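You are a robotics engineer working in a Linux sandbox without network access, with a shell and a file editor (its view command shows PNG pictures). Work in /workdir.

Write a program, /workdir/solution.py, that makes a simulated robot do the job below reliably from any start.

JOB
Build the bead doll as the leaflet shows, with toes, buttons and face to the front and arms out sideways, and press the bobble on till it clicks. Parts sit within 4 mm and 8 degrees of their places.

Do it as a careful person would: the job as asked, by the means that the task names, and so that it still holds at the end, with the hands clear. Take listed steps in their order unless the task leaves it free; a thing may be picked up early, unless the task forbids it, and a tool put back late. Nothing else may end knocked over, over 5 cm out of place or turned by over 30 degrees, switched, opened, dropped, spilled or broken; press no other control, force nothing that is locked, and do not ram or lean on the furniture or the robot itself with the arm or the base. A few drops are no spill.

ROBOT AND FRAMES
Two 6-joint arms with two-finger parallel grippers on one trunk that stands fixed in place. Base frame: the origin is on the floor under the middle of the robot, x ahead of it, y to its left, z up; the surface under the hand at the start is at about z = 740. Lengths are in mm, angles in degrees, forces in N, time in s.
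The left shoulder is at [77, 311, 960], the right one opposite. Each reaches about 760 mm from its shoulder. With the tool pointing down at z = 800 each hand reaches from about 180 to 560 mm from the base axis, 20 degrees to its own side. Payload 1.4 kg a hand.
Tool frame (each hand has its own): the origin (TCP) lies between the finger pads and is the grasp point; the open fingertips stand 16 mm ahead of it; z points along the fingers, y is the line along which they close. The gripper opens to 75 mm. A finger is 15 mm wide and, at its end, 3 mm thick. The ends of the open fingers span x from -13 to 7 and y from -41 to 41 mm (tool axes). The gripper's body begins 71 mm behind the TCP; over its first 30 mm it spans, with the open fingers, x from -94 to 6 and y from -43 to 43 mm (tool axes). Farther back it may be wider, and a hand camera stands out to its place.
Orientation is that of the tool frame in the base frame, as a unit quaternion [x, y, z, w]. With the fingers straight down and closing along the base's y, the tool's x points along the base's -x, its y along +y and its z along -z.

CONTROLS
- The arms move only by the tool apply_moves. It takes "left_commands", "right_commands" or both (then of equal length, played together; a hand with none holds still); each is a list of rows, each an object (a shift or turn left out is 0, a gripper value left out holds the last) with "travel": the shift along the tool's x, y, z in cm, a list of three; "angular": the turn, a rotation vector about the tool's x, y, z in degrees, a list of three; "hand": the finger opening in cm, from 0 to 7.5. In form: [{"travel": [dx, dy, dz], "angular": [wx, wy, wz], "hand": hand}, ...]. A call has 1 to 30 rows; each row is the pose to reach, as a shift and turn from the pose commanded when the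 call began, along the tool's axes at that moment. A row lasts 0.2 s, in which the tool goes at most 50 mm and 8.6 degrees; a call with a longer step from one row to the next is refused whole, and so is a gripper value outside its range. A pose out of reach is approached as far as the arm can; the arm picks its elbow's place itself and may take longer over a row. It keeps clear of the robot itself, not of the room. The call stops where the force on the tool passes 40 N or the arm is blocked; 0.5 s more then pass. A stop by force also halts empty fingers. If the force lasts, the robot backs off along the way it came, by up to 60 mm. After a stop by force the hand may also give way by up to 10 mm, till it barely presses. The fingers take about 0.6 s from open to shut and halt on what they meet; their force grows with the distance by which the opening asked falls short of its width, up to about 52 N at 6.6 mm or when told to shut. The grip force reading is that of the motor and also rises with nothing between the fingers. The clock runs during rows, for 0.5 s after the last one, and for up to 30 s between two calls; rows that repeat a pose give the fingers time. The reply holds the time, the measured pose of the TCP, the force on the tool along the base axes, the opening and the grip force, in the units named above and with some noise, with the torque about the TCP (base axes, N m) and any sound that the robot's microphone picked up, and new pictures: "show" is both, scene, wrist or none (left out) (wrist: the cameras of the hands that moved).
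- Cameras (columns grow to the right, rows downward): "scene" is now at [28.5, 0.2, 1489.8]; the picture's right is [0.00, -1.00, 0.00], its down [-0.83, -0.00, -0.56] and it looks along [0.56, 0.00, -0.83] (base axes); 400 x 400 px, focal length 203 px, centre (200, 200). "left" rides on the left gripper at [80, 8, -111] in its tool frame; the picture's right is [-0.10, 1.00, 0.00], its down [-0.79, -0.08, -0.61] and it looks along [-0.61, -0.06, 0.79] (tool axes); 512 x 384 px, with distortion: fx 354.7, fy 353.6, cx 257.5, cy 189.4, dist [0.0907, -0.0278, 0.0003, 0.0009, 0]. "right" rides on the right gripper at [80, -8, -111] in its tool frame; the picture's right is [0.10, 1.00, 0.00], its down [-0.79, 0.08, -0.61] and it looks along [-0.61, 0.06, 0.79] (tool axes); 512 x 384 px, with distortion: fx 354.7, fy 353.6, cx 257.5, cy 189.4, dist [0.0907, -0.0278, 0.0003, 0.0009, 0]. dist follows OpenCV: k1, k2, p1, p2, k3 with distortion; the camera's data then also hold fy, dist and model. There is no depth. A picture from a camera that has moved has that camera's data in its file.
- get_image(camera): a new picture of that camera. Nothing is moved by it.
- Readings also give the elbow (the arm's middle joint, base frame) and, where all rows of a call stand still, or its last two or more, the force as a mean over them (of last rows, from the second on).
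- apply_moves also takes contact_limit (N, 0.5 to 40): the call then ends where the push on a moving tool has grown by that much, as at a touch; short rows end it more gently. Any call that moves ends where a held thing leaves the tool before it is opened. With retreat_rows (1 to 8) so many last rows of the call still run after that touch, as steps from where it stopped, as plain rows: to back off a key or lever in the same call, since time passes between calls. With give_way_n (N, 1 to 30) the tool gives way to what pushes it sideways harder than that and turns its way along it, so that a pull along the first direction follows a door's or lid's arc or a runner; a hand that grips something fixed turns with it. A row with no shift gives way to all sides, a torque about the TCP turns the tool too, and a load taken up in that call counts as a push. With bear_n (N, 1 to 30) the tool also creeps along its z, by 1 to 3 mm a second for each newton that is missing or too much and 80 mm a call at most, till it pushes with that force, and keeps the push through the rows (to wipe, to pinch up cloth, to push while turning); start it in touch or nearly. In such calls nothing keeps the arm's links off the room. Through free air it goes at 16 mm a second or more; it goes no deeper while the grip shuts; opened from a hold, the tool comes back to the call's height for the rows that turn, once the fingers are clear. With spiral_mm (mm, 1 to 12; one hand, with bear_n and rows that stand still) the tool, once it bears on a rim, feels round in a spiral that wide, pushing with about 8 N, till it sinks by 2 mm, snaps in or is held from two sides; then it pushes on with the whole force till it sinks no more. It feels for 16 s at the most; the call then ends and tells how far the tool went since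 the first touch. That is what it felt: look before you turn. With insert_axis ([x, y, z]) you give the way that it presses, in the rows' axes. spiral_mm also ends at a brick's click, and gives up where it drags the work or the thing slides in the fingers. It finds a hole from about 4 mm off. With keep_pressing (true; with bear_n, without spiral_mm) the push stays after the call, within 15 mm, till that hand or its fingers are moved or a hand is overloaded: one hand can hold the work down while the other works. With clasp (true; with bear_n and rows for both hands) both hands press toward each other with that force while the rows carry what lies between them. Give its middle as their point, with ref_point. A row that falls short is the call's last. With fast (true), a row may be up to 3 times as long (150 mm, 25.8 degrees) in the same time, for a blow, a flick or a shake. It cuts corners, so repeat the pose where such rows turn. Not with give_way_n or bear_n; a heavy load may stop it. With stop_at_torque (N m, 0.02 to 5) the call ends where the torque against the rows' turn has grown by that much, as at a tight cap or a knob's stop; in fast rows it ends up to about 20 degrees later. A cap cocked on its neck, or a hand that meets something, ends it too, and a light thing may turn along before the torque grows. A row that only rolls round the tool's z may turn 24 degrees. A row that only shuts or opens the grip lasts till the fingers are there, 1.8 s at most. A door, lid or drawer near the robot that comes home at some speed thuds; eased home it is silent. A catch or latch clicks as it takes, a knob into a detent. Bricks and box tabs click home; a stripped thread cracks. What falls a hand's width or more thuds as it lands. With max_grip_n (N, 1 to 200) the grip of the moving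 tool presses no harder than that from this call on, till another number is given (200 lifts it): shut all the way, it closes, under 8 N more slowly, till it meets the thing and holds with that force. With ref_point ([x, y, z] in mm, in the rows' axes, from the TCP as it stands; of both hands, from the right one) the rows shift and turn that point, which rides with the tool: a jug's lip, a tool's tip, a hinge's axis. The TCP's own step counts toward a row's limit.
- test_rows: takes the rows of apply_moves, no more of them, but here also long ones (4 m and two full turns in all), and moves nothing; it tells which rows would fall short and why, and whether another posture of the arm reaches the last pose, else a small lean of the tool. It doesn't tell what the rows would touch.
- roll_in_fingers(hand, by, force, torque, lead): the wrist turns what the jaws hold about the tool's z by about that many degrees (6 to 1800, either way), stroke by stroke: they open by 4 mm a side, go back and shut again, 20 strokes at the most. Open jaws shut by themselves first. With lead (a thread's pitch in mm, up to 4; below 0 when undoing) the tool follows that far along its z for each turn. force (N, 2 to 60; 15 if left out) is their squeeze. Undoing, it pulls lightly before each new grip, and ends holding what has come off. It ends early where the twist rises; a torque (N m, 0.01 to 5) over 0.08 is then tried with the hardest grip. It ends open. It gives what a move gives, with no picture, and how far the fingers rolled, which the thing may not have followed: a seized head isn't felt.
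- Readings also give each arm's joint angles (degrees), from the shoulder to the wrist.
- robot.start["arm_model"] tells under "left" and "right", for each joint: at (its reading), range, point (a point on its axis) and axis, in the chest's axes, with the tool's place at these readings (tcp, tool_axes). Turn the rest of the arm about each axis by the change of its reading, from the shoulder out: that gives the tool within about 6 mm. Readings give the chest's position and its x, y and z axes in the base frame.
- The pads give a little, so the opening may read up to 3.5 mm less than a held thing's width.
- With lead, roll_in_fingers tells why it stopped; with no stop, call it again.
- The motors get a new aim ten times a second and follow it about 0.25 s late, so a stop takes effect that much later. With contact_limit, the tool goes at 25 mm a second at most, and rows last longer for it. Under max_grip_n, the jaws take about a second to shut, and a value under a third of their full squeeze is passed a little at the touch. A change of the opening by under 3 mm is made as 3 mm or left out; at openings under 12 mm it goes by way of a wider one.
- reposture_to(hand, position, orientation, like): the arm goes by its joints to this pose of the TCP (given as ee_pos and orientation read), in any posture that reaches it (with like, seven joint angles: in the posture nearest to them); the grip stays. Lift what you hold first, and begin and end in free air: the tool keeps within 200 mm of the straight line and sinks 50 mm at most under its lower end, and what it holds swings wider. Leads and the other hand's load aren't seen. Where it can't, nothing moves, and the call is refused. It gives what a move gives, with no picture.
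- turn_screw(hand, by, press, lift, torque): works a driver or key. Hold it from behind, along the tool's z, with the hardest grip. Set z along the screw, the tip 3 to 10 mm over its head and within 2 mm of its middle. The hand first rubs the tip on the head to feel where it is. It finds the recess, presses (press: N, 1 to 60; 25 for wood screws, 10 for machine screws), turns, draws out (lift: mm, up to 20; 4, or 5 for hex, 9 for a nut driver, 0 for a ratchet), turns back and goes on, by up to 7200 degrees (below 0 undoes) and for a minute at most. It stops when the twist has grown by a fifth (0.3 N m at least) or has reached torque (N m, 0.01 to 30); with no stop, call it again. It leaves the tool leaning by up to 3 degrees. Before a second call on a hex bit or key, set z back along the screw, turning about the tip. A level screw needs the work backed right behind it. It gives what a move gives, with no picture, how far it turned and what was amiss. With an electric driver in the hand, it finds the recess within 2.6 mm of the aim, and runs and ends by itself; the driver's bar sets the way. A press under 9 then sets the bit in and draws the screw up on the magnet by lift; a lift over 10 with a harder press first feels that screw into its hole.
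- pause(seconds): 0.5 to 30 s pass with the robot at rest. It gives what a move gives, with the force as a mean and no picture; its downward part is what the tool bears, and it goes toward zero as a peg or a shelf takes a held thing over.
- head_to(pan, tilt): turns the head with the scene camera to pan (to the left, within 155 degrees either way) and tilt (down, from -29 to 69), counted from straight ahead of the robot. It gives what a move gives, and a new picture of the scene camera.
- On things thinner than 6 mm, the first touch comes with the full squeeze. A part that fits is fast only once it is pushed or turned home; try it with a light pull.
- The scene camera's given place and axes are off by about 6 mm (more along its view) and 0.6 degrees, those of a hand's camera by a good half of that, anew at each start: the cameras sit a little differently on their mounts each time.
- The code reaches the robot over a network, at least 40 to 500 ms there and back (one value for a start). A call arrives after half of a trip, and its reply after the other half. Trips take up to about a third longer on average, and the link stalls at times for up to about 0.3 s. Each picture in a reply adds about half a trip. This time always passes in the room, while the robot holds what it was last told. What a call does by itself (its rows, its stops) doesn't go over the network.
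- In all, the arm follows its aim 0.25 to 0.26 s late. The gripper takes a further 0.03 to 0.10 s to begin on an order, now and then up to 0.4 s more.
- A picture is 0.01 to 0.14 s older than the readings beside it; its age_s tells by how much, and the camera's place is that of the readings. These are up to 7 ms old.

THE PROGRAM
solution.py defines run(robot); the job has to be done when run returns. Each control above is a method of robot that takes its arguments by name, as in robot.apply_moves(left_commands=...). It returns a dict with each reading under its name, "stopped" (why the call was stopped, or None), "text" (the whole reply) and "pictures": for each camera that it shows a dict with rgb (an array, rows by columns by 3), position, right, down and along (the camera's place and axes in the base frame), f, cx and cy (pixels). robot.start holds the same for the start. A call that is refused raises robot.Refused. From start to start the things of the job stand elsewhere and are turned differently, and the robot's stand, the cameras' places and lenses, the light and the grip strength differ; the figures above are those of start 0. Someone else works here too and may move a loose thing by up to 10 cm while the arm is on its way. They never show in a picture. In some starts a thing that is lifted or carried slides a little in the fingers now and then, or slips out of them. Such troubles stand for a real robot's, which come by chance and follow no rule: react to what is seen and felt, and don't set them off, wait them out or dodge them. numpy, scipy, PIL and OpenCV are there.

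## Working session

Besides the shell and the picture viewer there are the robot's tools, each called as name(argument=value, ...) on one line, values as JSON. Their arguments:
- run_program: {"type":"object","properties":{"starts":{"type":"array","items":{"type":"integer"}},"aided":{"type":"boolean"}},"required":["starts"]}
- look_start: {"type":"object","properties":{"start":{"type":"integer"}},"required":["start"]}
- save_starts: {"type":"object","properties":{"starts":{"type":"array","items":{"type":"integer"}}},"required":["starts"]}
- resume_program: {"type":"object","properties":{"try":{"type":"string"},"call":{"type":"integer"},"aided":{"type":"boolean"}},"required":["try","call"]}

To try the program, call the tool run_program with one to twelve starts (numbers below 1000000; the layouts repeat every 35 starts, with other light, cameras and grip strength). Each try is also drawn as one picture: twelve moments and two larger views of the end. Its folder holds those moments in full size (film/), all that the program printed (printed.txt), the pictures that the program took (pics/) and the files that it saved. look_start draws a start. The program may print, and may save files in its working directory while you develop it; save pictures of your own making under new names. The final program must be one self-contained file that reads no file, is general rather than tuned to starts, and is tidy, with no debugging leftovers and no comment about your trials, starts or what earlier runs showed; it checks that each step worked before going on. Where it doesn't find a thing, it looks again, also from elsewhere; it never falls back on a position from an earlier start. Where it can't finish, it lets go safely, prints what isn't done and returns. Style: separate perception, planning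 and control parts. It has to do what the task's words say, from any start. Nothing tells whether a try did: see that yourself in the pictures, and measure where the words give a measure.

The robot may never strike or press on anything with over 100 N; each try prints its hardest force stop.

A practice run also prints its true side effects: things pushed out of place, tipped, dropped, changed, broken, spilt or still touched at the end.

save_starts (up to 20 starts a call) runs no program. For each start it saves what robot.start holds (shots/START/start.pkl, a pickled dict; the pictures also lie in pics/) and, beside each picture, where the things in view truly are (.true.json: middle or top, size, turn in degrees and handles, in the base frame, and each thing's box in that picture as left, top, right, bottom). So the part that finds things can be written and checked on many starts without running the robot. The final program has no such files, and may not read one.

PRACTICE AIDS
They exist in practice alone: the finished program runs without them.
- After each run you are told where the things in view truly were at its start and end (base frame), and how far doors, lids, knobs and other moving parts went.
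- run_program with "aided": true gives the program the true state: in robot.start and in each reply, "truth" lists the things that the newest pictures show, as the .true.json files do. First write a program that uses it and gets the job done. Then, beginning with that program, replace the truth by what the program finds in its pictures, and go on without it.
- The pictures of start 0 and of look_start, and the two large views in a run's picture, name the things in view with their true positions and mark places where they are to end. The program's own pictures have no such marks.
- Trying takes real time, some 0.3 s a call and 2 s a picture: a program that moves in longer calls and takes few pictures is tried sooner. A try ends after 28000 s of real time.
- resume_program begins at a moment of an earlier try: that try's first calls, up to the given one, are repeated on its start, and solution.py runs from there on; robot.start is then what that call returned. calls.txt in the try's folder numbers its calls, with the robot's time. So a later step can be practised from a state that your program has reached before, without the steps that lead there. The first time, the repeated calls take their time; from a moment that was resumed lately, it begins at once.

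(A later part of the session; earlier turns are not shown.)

```bash
cd /workdir; cat src/doll.py src/hands.py
```

```text
from planning import *
# ---- begin
# ======================================================================================
# Planning, part 3: where the parts belong, and where they may be put down on the way
# ======================================================================================
# The leaflet's steps: the part, the part whose peg it goes on, its place there, and the height of the peg's tip.
Step = namedtuple("Step", "kind support sideways height tip")
STEPS = [Step("shoe", "plinth", 15, 16.0, 85), Step("stocking", "plinth", 15, 31.0, 85),
         Step("skirt", "plinth", 0, 66.7, 85), Step("flounce", "skirt", 0, 40.2, 175),
         Step("sash", "skirt", 0, 55.2, 175), Step("bodice", "skirt", 0, 64.2, 175),
         Step("arm", "bodice", 27, 19.8, 34.1), Step("ruff", "skirt", 0, 100.0, 175),
         Step("head", "skirt", 0, 107.5, 175), Step("wig", "skirt", 0, 113.2, 175),
         Step("hat", "skirt", 0, 146.8, 175), Step("bobble", "skirt", 0, 164.5, 175)]
STEP_OF = {step.kind: step for step in STEPS}
# How far up in a hollow part its hole begins.
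MOUTHS = {"wig": 26.0}
HOVER = 22.0


class Doll:
    def __init__(self, world):
        self.world, self.clicked = world, False
        self.plinth = world.of_kind("plinth")[0]
        if self.plinth.place[0, 1] < 0:
            world.spin(self.plinth, 180.0, 2.0)
        self.plinth.mounted = True
        self.table_top = ConvexHull([body.place[:2, 3] for body in world.bodies] + [(300, 0), (400, -50), (400, 100)]).equations

    @property
    def parts(self):
        return [self.plinth] + [body for body in self.world.bodies if body.mounted and body is not self.plinth]

    @property
    def front(self):
        return -self.plinth.place[:3, 1]

    def seats(self, kind):
        """The places for a kind of part, each as a stop."""
        step = STEP_OF[kind]
        support = self.world.of_kind(step.support)[0]
        to_front = wrap(yaw_of(self.plinth.place) - yaw_of(support.place))
        free_fall = 0 if KINDS[kind].period or kind == "bobble" else 60
        return [Stop(support.place @ upright((sign * step.sideways, 0, step.height), to_front + 180.0 * (kind == "arm" and sign < 0)),
                     step.tip - step.height + HOVER, drop=free_fall, peg=(support, step.tip - step.height))
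                for sign in ((-1, 1) if step.sideways else (0,))]

    def misfit(self, body):
        """How far a part is from the nearest of its seats: sideways, upwards and in yaw."""
        offset = min((inverse(seat.place) @ self.world.pose_of(body) for seat in self.seats(body.kind)),
                     key=lambda offset: np.linalg.norm(offset[:2, 3]))
        period = KINDS[body.kind].period
        yaw = (yaw_of(offset) + body.front + period / 2) % period - period / 2 if period else 0.0
        return np.hypot(*offset[:2, 3]), offset[2, 3], yaw

    def sits(self, body, height=4.0, angle=8.0):
        if not body.mounted or (body.kind == "bobble" and not self.clicked):
            return False
        _, above, yaw = self.misfit(body)
        return abs(above) < height and abs(yaw) < angle

    def next_kind(self):
        """The first kind in the leaflet's order that wants work. A part is set right more readily before it is covered."""
        for step, following in zip(STEPS, [*STEPS[1:], None]):
            covered = following and any(body.mounted for body in self.world.of_kind(following.kind))
            bodies = self.world.of_kind(step.kind)
            wanting = [body for body in bodies if not body.mounted
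                       or (body.corrections < 4 and not self.sits(body, *((3.6, 6.5) if covered else (2.8, 4.0))))]
            if wanting or len(bodies) < KINDS[step.kind].count:
                return step.kind, sorted(wanting, key=lambda body: (not body.holder, not body.mounted, body.misses, -body.urgency))
        return None, []

    def undone(self):
        return [step.kind for step in STEPS if sum(map(self.sits, self.world.of_kind(step.kind))) < KINDS[step.kind].count]

    def goals(self, body):
        """The seats that no other part has taken, for each way round that the part may sit."""
        taken = [other.place[:2, 3] for other in self.world.of_kind(body.kind) if other.mounted and other is not body]
        turns = (0.0, 180.0) if KINDS[body.kind].period == 180 else (0.0,)
        return [Stop(seat.place @ upright((0, 0, 0), angle - body.front), seat.rise, drop=seat.drop, peg=seat.peg)
                for seat in self.seats(body.kind) if all(np.linalg.norm(seat.place[:2, 3] - at) > 10 for at in taken)
                for angle in turns]

    def haunts(self, kind):
        """Poses on the doll's pegs in which a part that was let go over them may have come to rest."""
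        if not any(body.mounted for body in self.world.of_kind(STEP_OF[kind].support if kind in STEP_OF else None)):
            return []
        yaws = np.arange(0.0, 360.0, 30.0) if kind in SHAPED else [0.0]
        return [seat.place @ upright((0, 0, height), yaw) for seat in self.seats(kind)
                for height in np.arange(0, seat.peg[1], 7.0) for yaw in (yaws if height < 10 else [0.0])]

    def departure(self, body):
        """A part's present pose as a stop, with the height it must be lifted to come off a peg."""
        place = self.world.pose_of(body)
        pegs = [(self.plinth, (0,) if body.kind == "skirt" else (-15, 15), 85)]
        for kind, sideways, tip in (("rest", (-26, 26), 65), ("bodice", (-27, 27), 34.1), ("skirt", (0,), 175)):
            pegs += [(support, sideways, tip) for support in self.world.of_kind(kind) if support is not body]
        for support, sideways, tip in pegs:
            x, y, z = (inverse(self.world.pose_of(support)) @ place)[:3, 3]
            threaded = 5 < z < tip - MOUTHS.get(body.kind, 0) - 3 and tilt_of(place) < 25
            if threaded and np.hypot(np.abs(x - np.array(sideways)).min(), y) < 4.5:
                return Stop(place, tip - z + HOVER, peg=(support, tip - z))
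        return Stop(place)

    def adopt(self, body):
        """A part that was found anew belongs to the doll if it is on one of the pegs that are meant for it."""
        if body.kind in STEP_OF and any(support.mounted for support in self.world.of_kind(STEP_OF[body.kind].support)):
            body.mounted = any(self.departure(body).shares_peg(seat) for seat in self.seats(body.kind))

    def follow_plinth(self, before):
        """The plinth was found at a new place, and what stands on it has gone along."""
        self.plinth.mounted, off = True, wrap(yaw_of(before) - yaw_of(self.plinth.place))
        self.world.spin(self.plinth, *((180.0 * (abs(off) > 90), 2.0) if self.plinth.faced else (off, 10.0)))
        self.plinth.faced = True
        for body in self.parts[1:]:
            body.place, body.misses = self.plinth.place @ inverse(before) @ body.place, 0
        self.world.loosen(self.parts, spread_of(2, 0.02, 0.02, 5))

    def grasped(self, body, side, centre, width):
        """The fingers have closed on a part, and have pushed that point of it to their middle."""
        body.aloft = bool(body.holder)
        if body.holder:
            self.world.transfer(body, None)
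        spread = spread_of(1.0, 0.5, 4.0, 8.0) if body.fallen and not body.aloft else spread_of(0.4, 0.3, 0.6, 3.5)
        self.world.loosen([body], spread, pose(apply(body.place, centre[None])[0]))
        self.world.transfer(body, side)
        self.world.loosen([body], np.diag([0, 3.0, 0, 1.0, 0, 1.0]) ** 2, self.world.arms[side].tool() @ pose(PAD))
        self.world.constrain(lambda place: apply(place, centre[None])[0, 1:2], [body], [0.3])
        body.mounted, body.width = False, width

    def carried(self, body, slip):
        """A held part may have slid between the pads."""
        spread = np.diag([1.0, 0.1, 1.0, 0.3, 1.5, 0.5]) ** 2 * slip ** 2
        self.world.loosen([body], spread, self.world.arms[body.holder].tool() @ pose(PAD))

    def dropped(self, body):
        self.world.put(body, upright((*self.world.pose_of(body)[:2, 3], TABLE)), spread_of(1, 1, 1, 1))
        body.misses = 3

    def released(self, body, support, relative):
        """A part has been let go, and has sunk to its place on a peg or on the table."""
        world = self.world
        world.transfer(body, None)
        body.fallen, body.mounted = bool(tilt_of(body.place) > 25), bool(support and support.mounted)
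        world.loosen([body], spread_of(2.0, 30.0, 2.0, 2.5))
        if support:
            self.rocked()
            relative = relative @ pose(axes=turn(Y, 3.5 * (body.kind == "arm")))
            world.constrain(lambda own, base: step_between(base @ relative, own)[:5], [body, support], [0.5, 0.5, 1.5, 1.0, 1.2])
        else:
            self.landed(body, relative)
            world.loosen([body], spread_of(4, 0, 0, 8) * body.fallen)

    def landed(self, body, like):
        """A part rests on the table, as high and as tilted as this pose."""
        self.world.constrain(lambda own: np.r_[own[2, 3] - like[2, 3], (own[2, :3] - like[2, :3])[:2] * 57],
                             [body], [2, 8, 8] if body.fallen else [0.15, 0.15, 0.15])

    def rocked(self):
        """Work on the doll may have shifted it, leant its spindle, and turned its beads."""
        self.world.loosen(self.parts, spread_of(0.8, 0.02, 0.02, 0.3))
        upper = [part for part in self.parts if part.kind not in ("plinth", "shoe", "stocking")]
        if upper:
            self.world.loosen(upper, spread_of(0.3, 0.1, 0.5, 0.5), self.world.of_kind("skirt")[0].place)
        for part in self.parts[1:]:
            self.world.loosen([part], spread_of(0.15, 0.05, 0.2, 1.0), part.place)
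            part.votes *= 0.3

    def spots(self, body, count=5):
        """Free places on the table, spread over where the hands reach well."""
        grid = np.stack(np.meshgrid(np.arange(230.0, 600.0, 15.0), np.arange(-260.0, 400.0, 15.0)), -1).reshape(-1, 2)
        grid = grid[(grid @ self.table_top[:, :2].T + self.table_top[:, 2]).max(1) < -5]
        others = [apply(other.place, skin_points(other.kind))[:, :2] for other in self.world.bodies
                  if other is not body and not other.holder]
        room = cKDTree(np.vstack(others)).query(grid)[0] - np.linalg.norm(skin_points(body.kind)[:, :2], axis=1).max()
        room = np.minimum(room, np.linalg.norm(grid - self.plinth.place[:2, 3], axis=1) - 100)
        merit, spots = np.where(room > 8, np.minimum(room, 40) - np.abs(grid[:, 0] - 370) / 12, -np.inf), []
        while len(spots) < count and np.isfinite(merit.max()):
            spots.append(grid[merit.argmax()])
            merit[np.linalg.norm(grid - spots[-1], axis=1) < 85] = -np.inf
        return spots

    def lay_bys(self, body):
        """Stops on the table where a part can be left and gripped anew. An arm cannot stand, and is laid down."""
        if body.kind == "arm":
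            lying = pose(axes=body.lay if body.holder else body.place[:3, :3]) @ pose(-middle_of("arm"))
            ways = [(shifted(lying, Z * (1 - apply(lying, skin_points("arm"))[:, 2].min())), 3.0)] * body.fallen
            ways += [(shifted(way, Z), 2.0) for way in attitudes("arm")[1:3]]
        else:
            ways = [(np.eye(4), 0.0)] + [(way, 2.0) for way in attitudes(body.kind)[1:] if 70 < tilt_of(way) < 110] * body.fallen
        return [Stop(upright((*spot, TABLE), yaw) @ way, cost=cost) for spot in self.spots(body) for way, cost in ways
                for yaw in (np.arange(0.0, 360.0, 30.0) if KINDS[body.kind].period or cost else [0.0])]

    def burden(self, body):
        """A fallen part that lies on this one, if there is any."""
        cloud = apply(body.place, skin_points(body.kind))
        for other in self.world.bodies:
            if other.fallen and other is not body and not (other.holder or other.misses or body.mounted):
                points = apply(other.place, skin_points(other.kind))
                if points[:, 2].mean() > cloud[:, 2].mean() and cKDTree(cloud[:, :2]).query(points[:, :2])[0].min() < 3:
                    return other

    def neighbour(self, body):
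        """The nearest loose part that may be in the fingers' way, if there is any."""
        loose = [(np.linalg.norm(other.place[:2, 3] - body.place[:2, 3]), other.slot.start, other) for other in self.world.bodies
                 if other is not body and other.kind in STEP_OF and not (other.mounted or other.misses or other.holder)
                 and (other.fallen or other.kind != "arm")]
        return min(loose)[2] if loose and min(loose)[0] < 110 else None

    def plan_aside(self, body, parking):
        """The move that puts a part down at a free place; at need just as it is held."""
        stops = [stop for stop in self.lay_bys(body)
                 if body.holder or np.linalg.norm(stop.place[:2, 3] - body.place[:2, 3]) > 60]
        if not body.holder:
            return Journey(self.world, body, self.departure(body), stops, parking).solve() if stops else None
        held = pose(axes=self.world.pose_of(body)[:3, :3])
        held = shifted(held, Z * (1 - apply(held, skin_points(body.kind))[:, 2].min()))
        stops += [Stop(upright((*spot, TABLE), yaw) @ held, cost=20.0, drop=24.0)
                  for spot in self.spots(body) for yaw in np.arange(0.0, 360.0, 30.0)]
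        return Journey(self.world, body, None, stops, parking).solve() if stops else None

    def allot(self, bodies, parking):
        """Give each of two parts the seat that makes their moves cheapest; the harder one is to go first."""
        moves = [[self.best_move(body, [goal], parking) for goal in self.goals(body)] for body in bodies]
        costs = np.array([[move.cost if move else 100.0 for move in row] for row in moves])
        crossed = int(costs[0, 1] + costs[1, 0] < costs[0, 0] + costs[1, 1])
        for number, body in enumerate(bodies):
            body.seat = number ^ crossed
            body.urgency = costs[number, body.seat] % 100

    def best_move(self, body, goals, parking):
        """The first move to one of some goals: directly if that is easy, else by lay-bys or from hand to hand."""
        journey = Journey(self.world, body, None if body.holder else self.departure(body), goals, parking)
        moves = [journey.solve()]
        if (not moves[0] or moves[0].cost > Journey.LEG + 2) and body.kind != "arm":
            journey.add(self.lay_bys(body))
            moves.append(journey.solve())
        if not moves[-1] or moves[-1].cost > 2 * Journey.LEG + 2:
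            moves.append(Relay(journey).solve())
        if not any(moves) and body.kind == "arm":
            journey.add(self.lay_bys(body))
            moves.append(journey.solve())
        return min(filter(None, moves), key=lambda move: move.cost, default=None)

    def plan(self, body, parking):
        """The next move of a part towards its seat. One that is on its peg already is turned or lowered there."""
        here, goals = self.departure(body), self.goals(body)
        own = [Stop(goal.place, 0.0, drop=goal.drop, peg=goal.peg) for goal in goals if here.shares_peg(goal)]
        if own:
            journey = Journey(self.world, body, None if body.holder else Stop(here.place, 0.0), own, parking)
            if KINDS[body.kind].period == 360:
                journey.add([Stop(own[0].place @ upright((0, 0, 0), yaw), 0.0, peg=own[0].peg) for yaw in range(30, 360, 30)])
            move = journey.solve()
            if move or not body.holder:
                return move
        allotted = body.seat is not None and len(goals) == 2 and self.best_move(body, [goals[body.seat]], parking)
        return allotted or self.best_move(body, goals, parking)
from doll import *
from scene import *
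from control import *
# ---- begin
# ======================================================================================
# Control, part 2: both hands and their cameras, in the room as the filter knows it
# ======================================================================================
# Poses of the tool as x, y, z, heading and pitch: out of the way, and for pictures of the whole table.
PARKING = {"left": (230, 470, 1030, 20, 10), "right": (230, -470, 1030, -20, 10)}
SURVEY = {"left": [(270, 400, 985, -80, -15), (420, 400, 985, -80, 0), (420, 80, 985, -80, 15), (370, 0, 985, -40, 15),
                   (420, 240, 985, 0, 15), (420, 160, 985, 40, 15), (420, 0, 1040, 80, -30), (420, 160, 1040, 100, -30),
                   (320, 240, 1040, 120, -30)],
          "right": [(420, -320, 985, 80, 15), (420, -80, 985, 80, 15), (270, 80, 985, 60, 15), (270, -160, 985, 20, 0),
                    (370, -160, 985, -20, 15)]}


class Hands:
    def __init__(self, robot):
        self.scene = Scene(robot.start)
        self.world = self.scene.world
        self.arms = {side: Arm(robot, side) for side in SIDES}
        self.parking = {side: self.fixed_posture(side, PARKING[side]) for side in SIDES}

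    def fixed_posture(self, side, values):
        return self.arms[side].chain.solve(pose(values[:3], tool_axes(*values[3:])))[0]

    def stance(self):
        return {side: (arm.q, arm.opening) for side, arm in self.arms.items()}

    def sync(self):
        for side, (q, opening) in self.stance().items():
            self.world.move_arm(side, q, opening)

    def tool(self, side):
        self.sync()
        return self.world.arms[side].tool()

    def posture(self, side, tool):
        self.sync()
        q, room = self.world.arms[side].posture(tool[None])
        if room[0] < 0:
            raise Trouble(f"a pose is out of the {side} arm's reach")
        return q[0]

    def look(self, side):
        sighting = self.scene.sighting(side, self.arms[side].picture(), self.stance())
        self.scene.take_in([sighting])
        return sighting

    def first_survey(self):
        """Pictures of the whole table from well above it, before anything is known of it."""
        shots = []
        for side in SIDES:
            self.arms[side].follow([self.parking[side]], opening=OPEN)
        for side, arm in self.arms.items():
            for values in SURVEY[side]:
                arm.follow([self.fixed_posture(side, values)])
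                shots.append((side, arm.picture(), self.stance()))
                self.scene.learn_light(*shots[-1][:2])
            arm.follow([self.parking[side]])
        return [self.scene.sighting(*shot) for shot in shots]

    def travel(self, side, goal):
        """Go to a posture through free air, high up if that can be done, and say whether a way was found."""
        self.sync()
        arm, load, space = self.arms[side], self.world.held_by(side), Space(self.world, side)
        for narrow, height, rounds in ((0.0, 210.0, 150), (0.0, 0.0, 400), (200.0, 0.0, 1200)):
            way = Route(space, [arm.q, goal], arm.opening, load, narrow, height).solve(rounds)
            if way is not None:
                arm.follow(way, 25.0 if load else 40.0)
                self.sync()
                return True
        return False

    def go_to(self, side, tool):
        if not self.travel(side, self.posture(side, tool)):
            raise Trouble(f"there is no free way for the {side} arm")

    def draw_near(self, side, tool):
        """Go to a free place some way above a pose, and say whether there is one."""
        self.sync()
        back = unit(np.cross(Z, tool[:3, 1]))
        q, room = self.world.arms[side].posture(shifted(tool, np.array([85 * Z + 20 * back, 65 * Z + 55 * back])))
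        free = (room > 3) & (Space(self.world, side).gaps(q, OPEN)[0] > 14)
        return free.any() and self.travel(side, q[free.argmax()])

    def park(self, side):
        arm = self.arms[side]
        if np.abs(arm.q - self.parking[side]).max() > 5 and not self.travel(side, self.parking[side]):
            raise Trouble(f"the {side} arm cannot get out of the way")
        if arm.opening < OPEN - 5 and not self.world.held_by(side):
            arm.set_fingers(OPEN)

    def view(self, targets, side=None, **wishes):
        """Take a picture of some points from the best place that a given hand, or either free hand, gets to."""
        self.sync()
        options = []
        for option in [side] if side else [option for option in SIDES if not self.world.held_by(option)]:
            other_posture = self.arms[opposite(option)].q if side else self.parking[opposite(option)]
            options += viewpoints(self.world, option, other_posture, targets, **wishes)
        for _, option, goal in sorted(options, key=lambda entry: entry[0]):
            if not side:
                self.park(opposite(option))
            if self.travel(option, goal):
                if self.arms[option].opening < OPEN - 5:
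                    self.arms[option].set_fingers(OPEN)
                return self.look(option)

    def settle(self, side, tool, point, across, upward, angle):
        """Bring the tool to a pose, judged by a point that rides with it."""
        worst = self.arms[side].settle(self.posture(side, tool), point, across, upward, angle)
        self.sync()
        return worst

    def glide(self, side, tool, point, stride=12.0, across=1.0):
        """Go to a pose in short steps that keep a point on a straight line."""
        arm, start = self.arms[side], self.tool(side)
        ends = apply(np.array([start, tool]), point[None])[:, 0]
        swing = rotation_vector(tool[:3, :3] @ start[:3, :3].T)
        count = int(max(np.linalg.norm(ends[1] - ends[0]) / stride, np.linalg.norm(swing) / (0.7 * stride))) + 1
        for share in np.arange(1, count + 1) / count:
            middle = ends[0] + share * (ends[1] - ends[0])
            goal = self.posture(side, pose(middle, rotation(share * swing) @ start[:3, :3]) @ pose(-point))
            arm.step(goal, point, across / 2, 2.0, across / 2)
            if arm.settle(goal, point, across, 3.0, 1.2 * across, tries=3) > 1.7 and arm.settle(goal, point, 2 * across, 4.5, 2.4 * across, tries=2) > 1.1:
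                raise Trouble(f"the {side} hand is held up")
        self.sync()

    def widest(self, side, tools, width, without=(), most=9.0):
        """The opening round a width that leaves the fingers as much room outside as inside, at all these poses."""
        space, postures = Space(self.world, side, without), np.array([self.posture(side, tool) for tool in tools])
        for margin in np.arange(most, 2.0, -1.0):
            if space.gaps(postures, min(OPEN, width + 2 * margin), reach=10.0)[0].min() > 0.6 * margin:
                break
        return float(np.clip(width + 2 * margin, 12.5, OPEN))

    def way_out(self, side, body, tool, width):
        """The direction in which open fingers best leave a part, and after how far they are clear of it."""
        self.sync()
        space, cloud = Space(self.world, side, [body]), cKDTree(apply(self.world.pose_of(body), skin_points(body.kind)))
        distances, options = np.arange(3.0, 100.0, 4.0), []
        for out, handicap in ((Z, 0), (unit(np.cross(Z, tool[:3, 1])), 14), (-tool[:3, 2], 10)):
            tools = shifted(tool, distances[:, None] * out)
            shut, opened = ((cloud.query(apply(tools, hand[:, :3]), distance_upper_bound=45)[0] - hand[:, 3]).min(1)
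                            for hand in (hand_balls(side, 0), hand_balls(side, width + 9)))
            clear = distances[shut < 0].max(initial=0) + 2
            used = distances < clear + HOVER
            q, room = self.world.arms[side].posture(tools[used])
            gap = min(np.min(space.gaps(q, width + 4, reach=10.0)), opened[used].min(), room.min(), 3.0)
            options.append((clear + handicap - 20 * gap, out, clear))
        return min(options, key=lambda option: option[0])[1:]
```

```bash
cd /workdir; cat src/scene.py
```

```text
from world import *
# ---- begin
# ======================================================================================
# Perception, part 3: finding the parts, following them, and telling which way they face
# ======================================================================================
NEAR = 300.0


def silhouette(picture, place, solids, corner, size):
    mask = np.zeros(size[::-1], np.uint8)
    for solid in solids:
        seen = apply(place, solid.corners)
        seen = seen[seen[:, 2] > 8]
        if len(seen) > 2:
            pixels = np.clip(picture.project(seen) - corner, -2000, 2000)
            cv2.fillConvexPoly(mask, cv2.convexHull(np.int32(pixels * 8)), 1, shift=3)
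    return mask


def window(image, corner, size):
    return cv2.warpAffine(image.astype(np.float32), np.c_[np.eye(2), -corner], (size, size))


def in_own_axes(place, spread):
    axes = np.kron(np.eye(2), place[:3, :3])
    return axes.T @ spread @ axes


def resting_spread(kind, fallen, across):
    """How far a part may be from one of its attitudes. An arm hangs loosely on its post."""
    if fallen:
        return spread_of(across, 6, 14, 12)
    return spread_of(across, *((0.8, 1.5) if kind == "arm" else (0.15, 0.15)), 10 * (kind in SHAPED))


class Sighting:
    """One picture of a hand's camera, set against what is known of the room."""

    def __init__(self, world, side, picture, stance):
        self.world, self.side, self.picture, self.stance = world, side, picture, stance
        self.fits, self.kind_maps = {}, {}

    def enter(self):
        """Put the arms of the filter where they were when the picture was taken."""
        for side, (q, opening) in self.stance.items():
            self.world.move_arm(side, q, opening)
        self.aim()

    def aim(self):
        self.camera = self.world.arms[self.side].camera()
        self.view = inverse(self.camera)
        self.hands = [(self.view @ arm.tool(), finger_shape(round(arm.opening, 1)) + palm_shape(round(arm.opening)))
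                      for arm in self.world.arms.values()]

    def others(self, body=None):
        parts = [other for other in self.world.bodies if other is not body and not other.misses]
        return [*self.hands, (self.view, [STAND]),
                *[(self.view @ self.world.pose_of(part), part.solids) for part in parts]]

    @cached_property
    def open_view(self):
        """The pixels that no hand hides."""
        hidden = sum(silhouette(self.picture, place, solids, 0, self.picture.size) for place, solids in self.hands)
        return cv2.dilate(hidden, np.ones((5, 5), np.uint8)) == 0

    def kind_map(self, kind):
        """How surely each pixel shows the bulk of that kind, from 0 to 255."""
        if kind not in self.kind_maps:
            maps = [self.picture.paint_map(name) for name in KINDS[kind].paints if name != "black"]
            gap = 7 if kind in ("stocking", "plinth", "rest") else 3
            found = cv2.morphologyEx(np.max(maps, 0), cv2.MORPH_CLOSE, np.ones((gap, gap)))
            self.kind_maps[kind] = found * ~self.blank(found > 127) if kind == "stocking" else found
        return self.kind_maps[kind]

    def blank(self, mask):
        """The wide areas of a mask that have no stripes, such as floor or paper."""
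        stripes = cv2.morphologyEx(self.picture.colours[..., 2], cv2.MORPH_BLACKHAT, np.ones((9, 9))) > 0.35
        return cv2.dilate(cv2.erode(np.uint8(mask & ~stripes), np.ones((37, 37))), np.ones((39, 39))) > 0

    def shows(self, kind, place):
        middle = apply(place, middle_of(kind)[None])[0]
        return middle[2] > 30 and self.picture.holds(self.picture.project(middle), -60 * 350 / middle[2])

    def filled(self, kind, place, others, solids=None):
        """The share of a part that is in plain view, and the shares of that which show its paints and bare table."""
        solids = solids or bulk(kind)
        mask = silhouette(self.picture, place, solids, -100, self.picture.size + 200)
        pixels = np.argwhere(mask[100:-100, 100:-100])[:, ::-1]
        if len(pixels) < 30:
            return 0.0, 0.0, 0.0
        share, pixels = len(pixels) / mask.sum(), pixels[::len(pixels) // 150 + 1]
        free = cast([(place, solids), *others], self.picture.rays(pixels))[1] <= 0
        if free.sum() < 8:
            return 0.0, 0.0, 0.0
        columns, rows = pixels[free].T
        bare, lit = self.picture.bare[rows, columns] > 0.3, 0.2 + (self.picture.colours[rows, columns, 2] > -2.3)
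        return share * free.mean(), np.average(self.kind_map(kind)[rows, columns], weights=lit) / 255, bare.mean()

    def lacks_limb(self, kind, fit, others):
        """Whether a near picture shows bare table where the fit of an arm has its limb."""
        return (kind == "arm" and fit.place[2, 3] < NEAR and fit.beyond(CORES[kind]) < -8
                and self.filled(kind, fit.place, others, bulk(kind)[1:])[2] > 0.6)

    def bears_out(self, kind, fit, others, sure=False):
        """Whether the picture bears out the fit of a part. If that is sure to be there, a peg of it is enough."""
        if self.lacks_limb(kind, fit, others):
            return False
        if sure and fit.count >= 20 and fit.quality > 0.5:
            return True
        return fit.count >= 10 and fit.quality > 0.35 and self.filled(kind, fit.place, others)[1] > 0.38

    def follow_fingers(self):
        opening = self.world.arms[self.side].opening
        place, spread = self.world.spread_seen(self.side, None)
        fit = Fit(self.picture, place, spread, finger_shape(round(opening, 1)), [(place, palm_shape(round(opening)))])
        if fit.quality > 0.5 and self.world.surprise(self.side, None, fit) < 25:
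            self.world.absorb(self.side, None, fit)
            self.aim()

    def swivel(self, body, others):
        """A part may have turned about its round core. Take the turn at which the rest of it fits, if one does."""
        core, (place, spread) = pose(bulk(body.kind)[0].centre), self.world.spread_seen(self.side, body)
        lying, angles = body.kind == "arm" and body.fallen and not body.holder, np.linspace(-48, 48, 9)
        most = {"arm": 48, "bodice": 84, "shoe": 180}[body.kind]
        if lying:
            ways = np.array([body.place, *attitudes("arm")[1:3]])[:, None, :3, :3]
            turns = (body.place[:3, :3].T @ turn(Z, np.arange(0.0, 360.0, 10.0)) @ ways).reshape(-1, 3, 3)
        else:
            turns = turn(Z, np.arange(-most, most + 1, 12.0))
            turns = np.vstack([turns, turn(body.place[1, :3], angles)]) if body.holder else turns
        doubt, best = spread_of(0.4, 0.3, 4.0 if lying else 0.8, 5.0), (3.0, None)
        for change in core @ pose(axes=turns) @ inverse(core):
            carry, about = own_step(change), own_step(inverse(core))
            fit = Fit(self.picture, place @ change, carry @ spread @ carry.T + about @ doubt @ about.T,
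                      body.solids, others)
            if fit.quality > 0.5 and fit.beyond(CORES[body.kind]) > best[0]:
                best = (fit.beyond(CORES[body.kind]), change)
        if best[1] is not None:
            self.world.reframe(body, best[1])
            self.world.loosen([body], doubt, self.world.pose_of(body) @ core)
            if body.kind == "bodice" and abs(yaw_of(best[1])) > 50:
                body.votes, body.faced, body.examined = 0 * body.votes, False, False
        return best[1] is not None

    def follow(self, body, hint=None):
        """Correct the filter by a part's place in the picture, or note that the part is not where it should be."""
        place, spread = self.world.spread_seen(self.side, body)
        if hint is not None:
            place, spread = self.view @ hint, in_own_axes(hint, spread_of(2, 2, 2, 4))
        if not self.shows(body.kind, place) and not body.mounted:
            return
        others = self.others(body)
        fit = Fit(self.picture, place, spread, body.solids, others)
        if body.kind in CORES and hint is None and place[2, 3] < NEAR and fit.beyond(CORES[body.kind]) < -1.5:
            if self.swivel(body, others):
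                fit = Fit(self.picture, *self.world.spread_seen(self.side, body), body.solids, others)
        seen = self.bears_out(body.kind, fit, others, body.mounted or body.holder or body.confirmed)
        if seen and fit.quality > 0.45 and self.world.surprise(self.side, body, fit) > 30 and not body.holder:
            self.world.loosen([body], spread_of(0.8, 0.1, 0.1, 1.5))
        if seen and self.world.surprise(self.side, body, fit) < 30:
            self.world.absorb(self.side, body, fit)
            self.aim()
            self.fits[body], body.misses = fit, 0
            body.seen_from.append(self.camera[:3, 3])
        else:
            body.misses += self.lacks_limb(body.kind, fit, others) or self.lacks(body, place, others)

    def lacks(self, body, place, others):
        """Whether a part that could not be fitted would have been in plain view. Of a loose arm, its ball counts."""
        solids = bulk(body.kind)[:1 if body.kind == "arm" and not body.holder else None]
        share, painted, bare = self.filled(body.kind, place, others, solids)
        close = place[2, 3] < 260 and share > 0.9
        return share > 0.6 and (bare > (0.12 if close else 0.3) or painted < 0.25 or (close and bool(body.holder)))

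    def take_in(self):
        self.enter()
        self.fits = {}
        self.follow_fingers()
        for body in sorted(self.world.bodies, key=lambda body: (body.misses, list(KINDS).index(body.kind))):
            self.follow(body)

    def vote(self, body):
        """Gather votes on where a part's front is."""
        places = self.fits[body].place @ upright((0, 0, 0), YAWS)
        body.votes += self.outline_votes(body, places) if body.kind == "wig" else self.mark_votes(body, places)

    def mark_votes(self, body, places):
        """For each pose: how well the marks that would be in view stand out from what surrounds them."""
        marks = [solid for solid in SHAPES[body.kind] if solid.mark]
        centres = np.array([solid.centre for solid in marks] or [(x, 0, z) for x in (-15, 15) for z in (19, 25, 31, 37)])
        paints = [solid.paint for solid in marks] or PAINT_NAMES.index("beech")
        seen, normals = apply(places, centres), unit(centres * [1, 1, 0]) @ np.swapaxes(places[:, :3, :3], 1, 2)
        pixels, distance = self.picture.project(seen), np.linalg.norm(seen, axis=-1)
        facing = np.clip(-(normals * unit(seen)).sum(-1) * 2.5 - 0.4, 0, 1) if marks else 1
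        clear = cast(self.others(body), unit(seen).reshape(-1, 3))[0].reshape(distance.shape) > distance
        clear &= self.picture.holds(pixels, 8)
        size = 2.0 * self.picture.focal[0] / distance.mean()
        inner, outer = (cv2.GaussianBlur(self.picture.colours, (0, 0), size * k) for k in (0.35, 1.6))
        towards = PAINT_TABLE[paints, :3] - PAINT_TABLE[bulk(body.kind)[0].paint, :3]
        stress = np.array([3.0, 2.0, 0.6])
        contrast = (sample(inner - outer, pixels) * stress ** 2 * towards).sum(-1) / ((stress * towards) ** 2).sum(-1)
        return (facing * clear * np.clip(contrast * 12 - 0.6, -0.6, 1)).sum(1) * min(1.0, size / 2.5)

    def outline_votes(self, body, places):
        """For each pose: how well the silhouette covers the part's paint."""
        middle = apply(places[0], middle_of(body.kind)[None])[0]
        half = int(40 * self.picture.focal[0] / middle[2])
        corner = np.int32(self.picture.project(middle)) - half
        gain = window(self.open_view * (self.kind_map(body.kind) / 255 - 0.5), corner, 2 * half)
        masks = [silhouette(self.picture, place, bulk(body.kind), corner, (2 * half,) * 2) for place in places]
        return (np.array(masks) * gain).sum((1, 2)) * 4 / half

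    def unexplained(self):
        mask = np.zeros(self.picture.size[::-1], np.uint8)
        for body in self.fits:
            if body in self.world.bodies:
                mask |= silhouette(self.picture, self.fits[body].place, bulk(body.kind), 0, self.picture.size)
        return self.open_view & (cv2.dilate(mask, np.ones((3, 3), np.uint8)) == 0)

    def patches(self, kind, free):
        """Patches of a kind's main paint that are about its size: their middles and their depths."""
        main = KINDS[kind].paints[0]
        mask = free & ((self.kind_map(kind) if kind == "stocking" else self.picture.paint_map(main)) > 127)
        mask = cv2.morphologyEx(np.uint8(mask), cv2.MORPH_OPEN, np.ones((3, 3)))
        _, _, stats, centres = cv2.connectedComponentsWithStats(mask)
        sizes = np.sort(np.ptp(np.vstack([solid.corners for solid in bulk(kind) if PAINT_NAMES[solid.paint] == main]), axis=0))
        for area, centre in zip(stats[1:, cv2.CC_STAT_AREA], centres[1:]):
            ray = self.picture.rays(centre)[0]
            distance = (TABLE + 20 - self.camera[2, 3]) / min(self.camera[2, :3] @ ray, -1e-3)
            x, y, _ = apply(self.camera, distance * ray[None])[0]
            area *= (distance / self.picture.focal[0]) ** 2 * ray[2] ** 3
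            if distance < 640 and 120 < x < 800 and -420 < y < 560:
                if 0.2 * sizes[0] * sizes[1] < area < 2.6 * sizes[1] * sizes[2]:
                    yield centre, distance * ray[2]

    def laid(self, attitude, point, pixel):
        """The pose on the table in which that point of a part is seen at that pixel."""
        ray = self.camera[:3, :3] @ self.picture.rays(pixel)[0]
        anchor = apply(attitude, point[None])[0] - self.camera[:3, 3]
        return shifted(attitude, ray * anchor[2] / min(ray[2], -0.05) - anchor)

    def guesses(self, kind, tumbled):
        """Poses in which a part would cover a patch of its paint, as (overlap, fallen, pose)."""
        unexplained = self.unexplained()
        reach = max(np.linalg.norm(solid.corners - middle_of(kind), axis=1).max() for solid in bulk(kind))
        point = bulk(kind)[0].centre if kind == "arm" else middle_of(kind)
        for centre, depth in self.patches(kind, unexplained):
            half = int((1.8 if kind == "arm" else 1.3) * reach * self.picture.focal[0] / depth) + 4
            slack, corner = half // (8 if kind == "arm" else 2), np.int32(centre) - half
            free = window(unexplained, corner - slack, 2 * (half + slack))
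            paint = window(self.kind_map(kind), corner - slack, 2 * (half + slack)) * free / 255
            for number, attitude in enumerate(attitudes(kind)[:None if tumbled else 1]):
                yaws = np.arange(0, 360 if number else KINDS[kind].period, 15.0) if number or kind in SHAPED else [0.0]
                best = (0,)
                for turned in upright(TABLE * Z, yaws) @ attitude:
                    place = self.view @ self.laid(turned, point, centre)
                    mask = np.float32(silhouette(self.picture, place, bulk(kind), corner, (2 * half,) * 2))
                    _, score, _, at = cv2.minMaxLoc(cv2.matchTemplate(paint - 0.4 * free, mask, cv2.TM_CCORR))
                    if score > best[0]:
                        best = (score, turned, mask, *at)
                if best[0]:
                    _, turned, mask, column, row = best
                    mask = np.pad(mask, ((row, 2 * slack - row), (column, 2 * slack - column)))
                    around = cv2.dilate(mask, np.ones((half // 3 | 1,) * 2)) - mask
                    overlap = (mask * paint).sum() / ((mask * free).sum() + (around * paint).sum())
                    if overlap > 0.36 and (mask * free).sum() > 0.55 * mask.sum():
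                        yield overlap, number > 0, self.laid(turned, point, centre + [column - slack, row - slack])


class Find:
    """A guess at a part, tried against several pictures, the first being the one it came from."""

    SHAKE = np.diag([1.3, 1.3, 1.3, 0.4, 0.4, 0.4]) ** 2

    def __init__(self, kind, fallen, place, sightings, spread=None):
        self.kind, self.fallen, self.place, self.score, self.views = kind, fallen, place, 0.0, 0
        self.spread = resting_spread(kind, fallen, 4) if spread is None else spread
        spread, solids = in_own_axes(place, self.spread), plain(kind)
        for sighting in sightings:
            expected = sighting.view @ self.place
            if not sighting.shows(kind, expected):
                continue
            others = sighting.others()
            fit = Fit(sighting.picture, expected, spread + self.SHAKE, solids, others)
            if sighting.bears_out(kind, fit, others):
                information = np.linalg.solve(np.eye(6) + fit.information @ self.SHAKE, fit.information)
                gain = spread @ np.linalg.solve(np.eye(6) + information @ spread, information)
                self.place, spread = nudged(self.place, gain @ step_between(expected, fit.place)), spread - gain @ spread
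                merit = fit.count * (fit.quality - 0.35) + (kind == "arm") * fit.beyond(CORES["arm"]) / 3
                self.score += merit * (0.85 if fallen else 1)
                self.views += 1
            elif sighting.filled(kind, expected, others)[0] > 0.6:
                self.score -= 10
            if self.score <= 0:
                return

    @property
    def middle(self):
        return apply(self.place, middle_of(self.kind)[None])[0]


class Scene:
    """Everything that the hands' cameras have seen."""

    LANDMARKS = ("skirt", "hat", "wig", "bodice", "plinth", "flounce", "sash", "ruff")

    def __init__(self, start):
        self.world = World(start)
        self.table_samples = {side: [] for side in SIDES}

    def learn_light(self, side, data):
        self.table_samples[side].append(table_colour(data["rgb"]))

    def sighting(self, side, data, stance):
        white = np.median(np.vstack(self.table_samples[side]), axis=0)
        return Sighting(self.world, side, Picture(data, white), stance)

    def search(self, wanted, sightings, tumbled=(), haunts=None):
        """The best finds, so many of each kind at most, no two at one place. Haunts are poses on pegs to try as well."""
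        guesses = [(overlap, kind, fallen, place, sighting) for sighting in sightings for kind in wanted
                   for overlap, fallen, place in sighting.guesses(kind, kind in tumbled)]
        finds = [Find(kind, False, place, sightings[-2:][::order], spread_of(1, 3, 3, 12)) for order in (1, -1)
                 for kind, places in (haunts or {}).items() for place in places
                 if all(body.misses or np.linalg.norm(body.place[:2, 3] - place[:2, 3]) > 8
                        for body in self.world.of_kind(kind))]
        for _, kind, fallen, place, source in sorted(guesses, key=lambda guess: -guess[0]):
            middle = apply(place, middle_of(kind)[None])[0]
            tried = [find for find in finds if find.kind == kind and np.linalg.norm(find.middle - middle) < 12]
            if sum(find.score > 0 for find in tried) < (8 if fallen else 3 if kind in SHAPED else 2):
                others = sorted(sightings, key=lambda s: (s is not source) * np.linalg.norm(s.camera[:3, 3] - middle))
                finds.append(Find(kind, fallen, place, others))
        chosen = []
        for find in sorted(finds, key=lambda find: (find.views < 2, -find.score)):
            if (find.score > 6 and sum(other.kind == find.kind for other in chosen) < wanted[find.kind]
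                    and all(not self.clash(find, other) for other in chosen)):
                chosen.append(find)
        return chosen

    @staticmethod
    def clash(a, b):
        """Whether two finds claim the same room. An arm may lie on other things."""
        if (a.kind == "arm") != (b.kind == "arm") and "bodice" not in (a.kind, b.kind):
            return False
        return np.linalg.norm(a.middle - b.middle) < (60 if {a.kind, b.kind} & {"plinth", "rest"} else 24)

    def calibrate(self, sightings):
        """Learn the arms' errors from the parts that are easiest to tell, picture by picture."""
        for sighting in sightings:
            sighting.take_in()
            wanted = {kind: 1 for kind in self.LANDMARKS if not any(body.kind == kind for body in sighting.fits)}
            for find in self.search(wanted, [sighting]):
                for body in self.world.of_kind(find.kind):
                    sighting.follow(body, find.place)
                if find.score > 10 and not any(body.kind == find.kind for body in sighting.fits):
                    body = self.world.add(find.kind, find.place, resting_spread(find.kind, False, 30))
                    sighting.follow(body, find.place)
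        for body in self.world.bodies[::-1]:
            self.world.remove(body)
        self.world.covariance *= 4

    def wanted(self):
        counts = {kind: KINDS[kind].count - sum(body.mounted or not body.misses or body.holder is not None
                                                for body in self.world.of_kind(kind)) for kind in KINDS}
        return {kind: count for kind, count in counts.items() if count > 0}

    def take_stock(self, sightings, tumbled=(), haunts=None):
        """Find the parts that are missing or have been moved, from pictures between which nothing has moved."""
        for sighting in sightings:
            sighting.enter()
        found = []
        for find in self.search(self.wanted(), sightings, ("arm", *tumbled), haunts):
            if find.views < 2 and find.score < 10:
                continue
            lost = [body for body in self.world.of_kind(find.kind) if body.misses and not body.mounted and not body.holder]
            if lost:
                body = min(lost, key=lambda body: np.linalg.norm(body.place[:3, 3] - find.place[:3, 3]))
                self.world.put(body, find.place, find.spread)
                body.forget()
            else:
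                body = self.world.add(find.kind, find.place, find.spread)
            body.fallen = find.fallen
            found.append(body)
        if found:
            self.take_in(sightings)
        return found

    def take_in(self, sightings):
        voters = [body for body in self.world.bodies if body.kind in MARKED and not body.holder
                  and not (body.faced and body.mounted and body.kind in ("plinth", "skirt"))]
        for sighting in sightings:
            sighting.take_in()
            for body in voters:
                if body in sighting.fits:
                    sighting.vote(body)
        for body in voters:
            self.count_votes(body)

    def count_votes(self, body):
        """Turn a part's frame to its front once the votes agree on it. The bodice's shape leaves only two ways."""
        by_shape = body.kind == "bodice"
        votes = np.where((YAWS % 180 == 0) | (not by_shape), body.votes, -np.inf)
        best, period = votes.argmax(), KINDS[body.kind].period
        rivals = np.abs((YAWS - YAWS[best] + period / 2) % period - period / 2) > 22
        if votes[best] > votes[rivals].max() + 2 and (votes[best] > 1.5 or by_shape or body.kind == "wig"):
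            if not body.faced or votes[best] > votes[[-1, 0, 1]].max() + 2:
                self.world.spin(body, YAWS[best], 2.0 if by_shape else 4.0)
                body.votes, body.faced = np.roll(body.votes, -best), True
```

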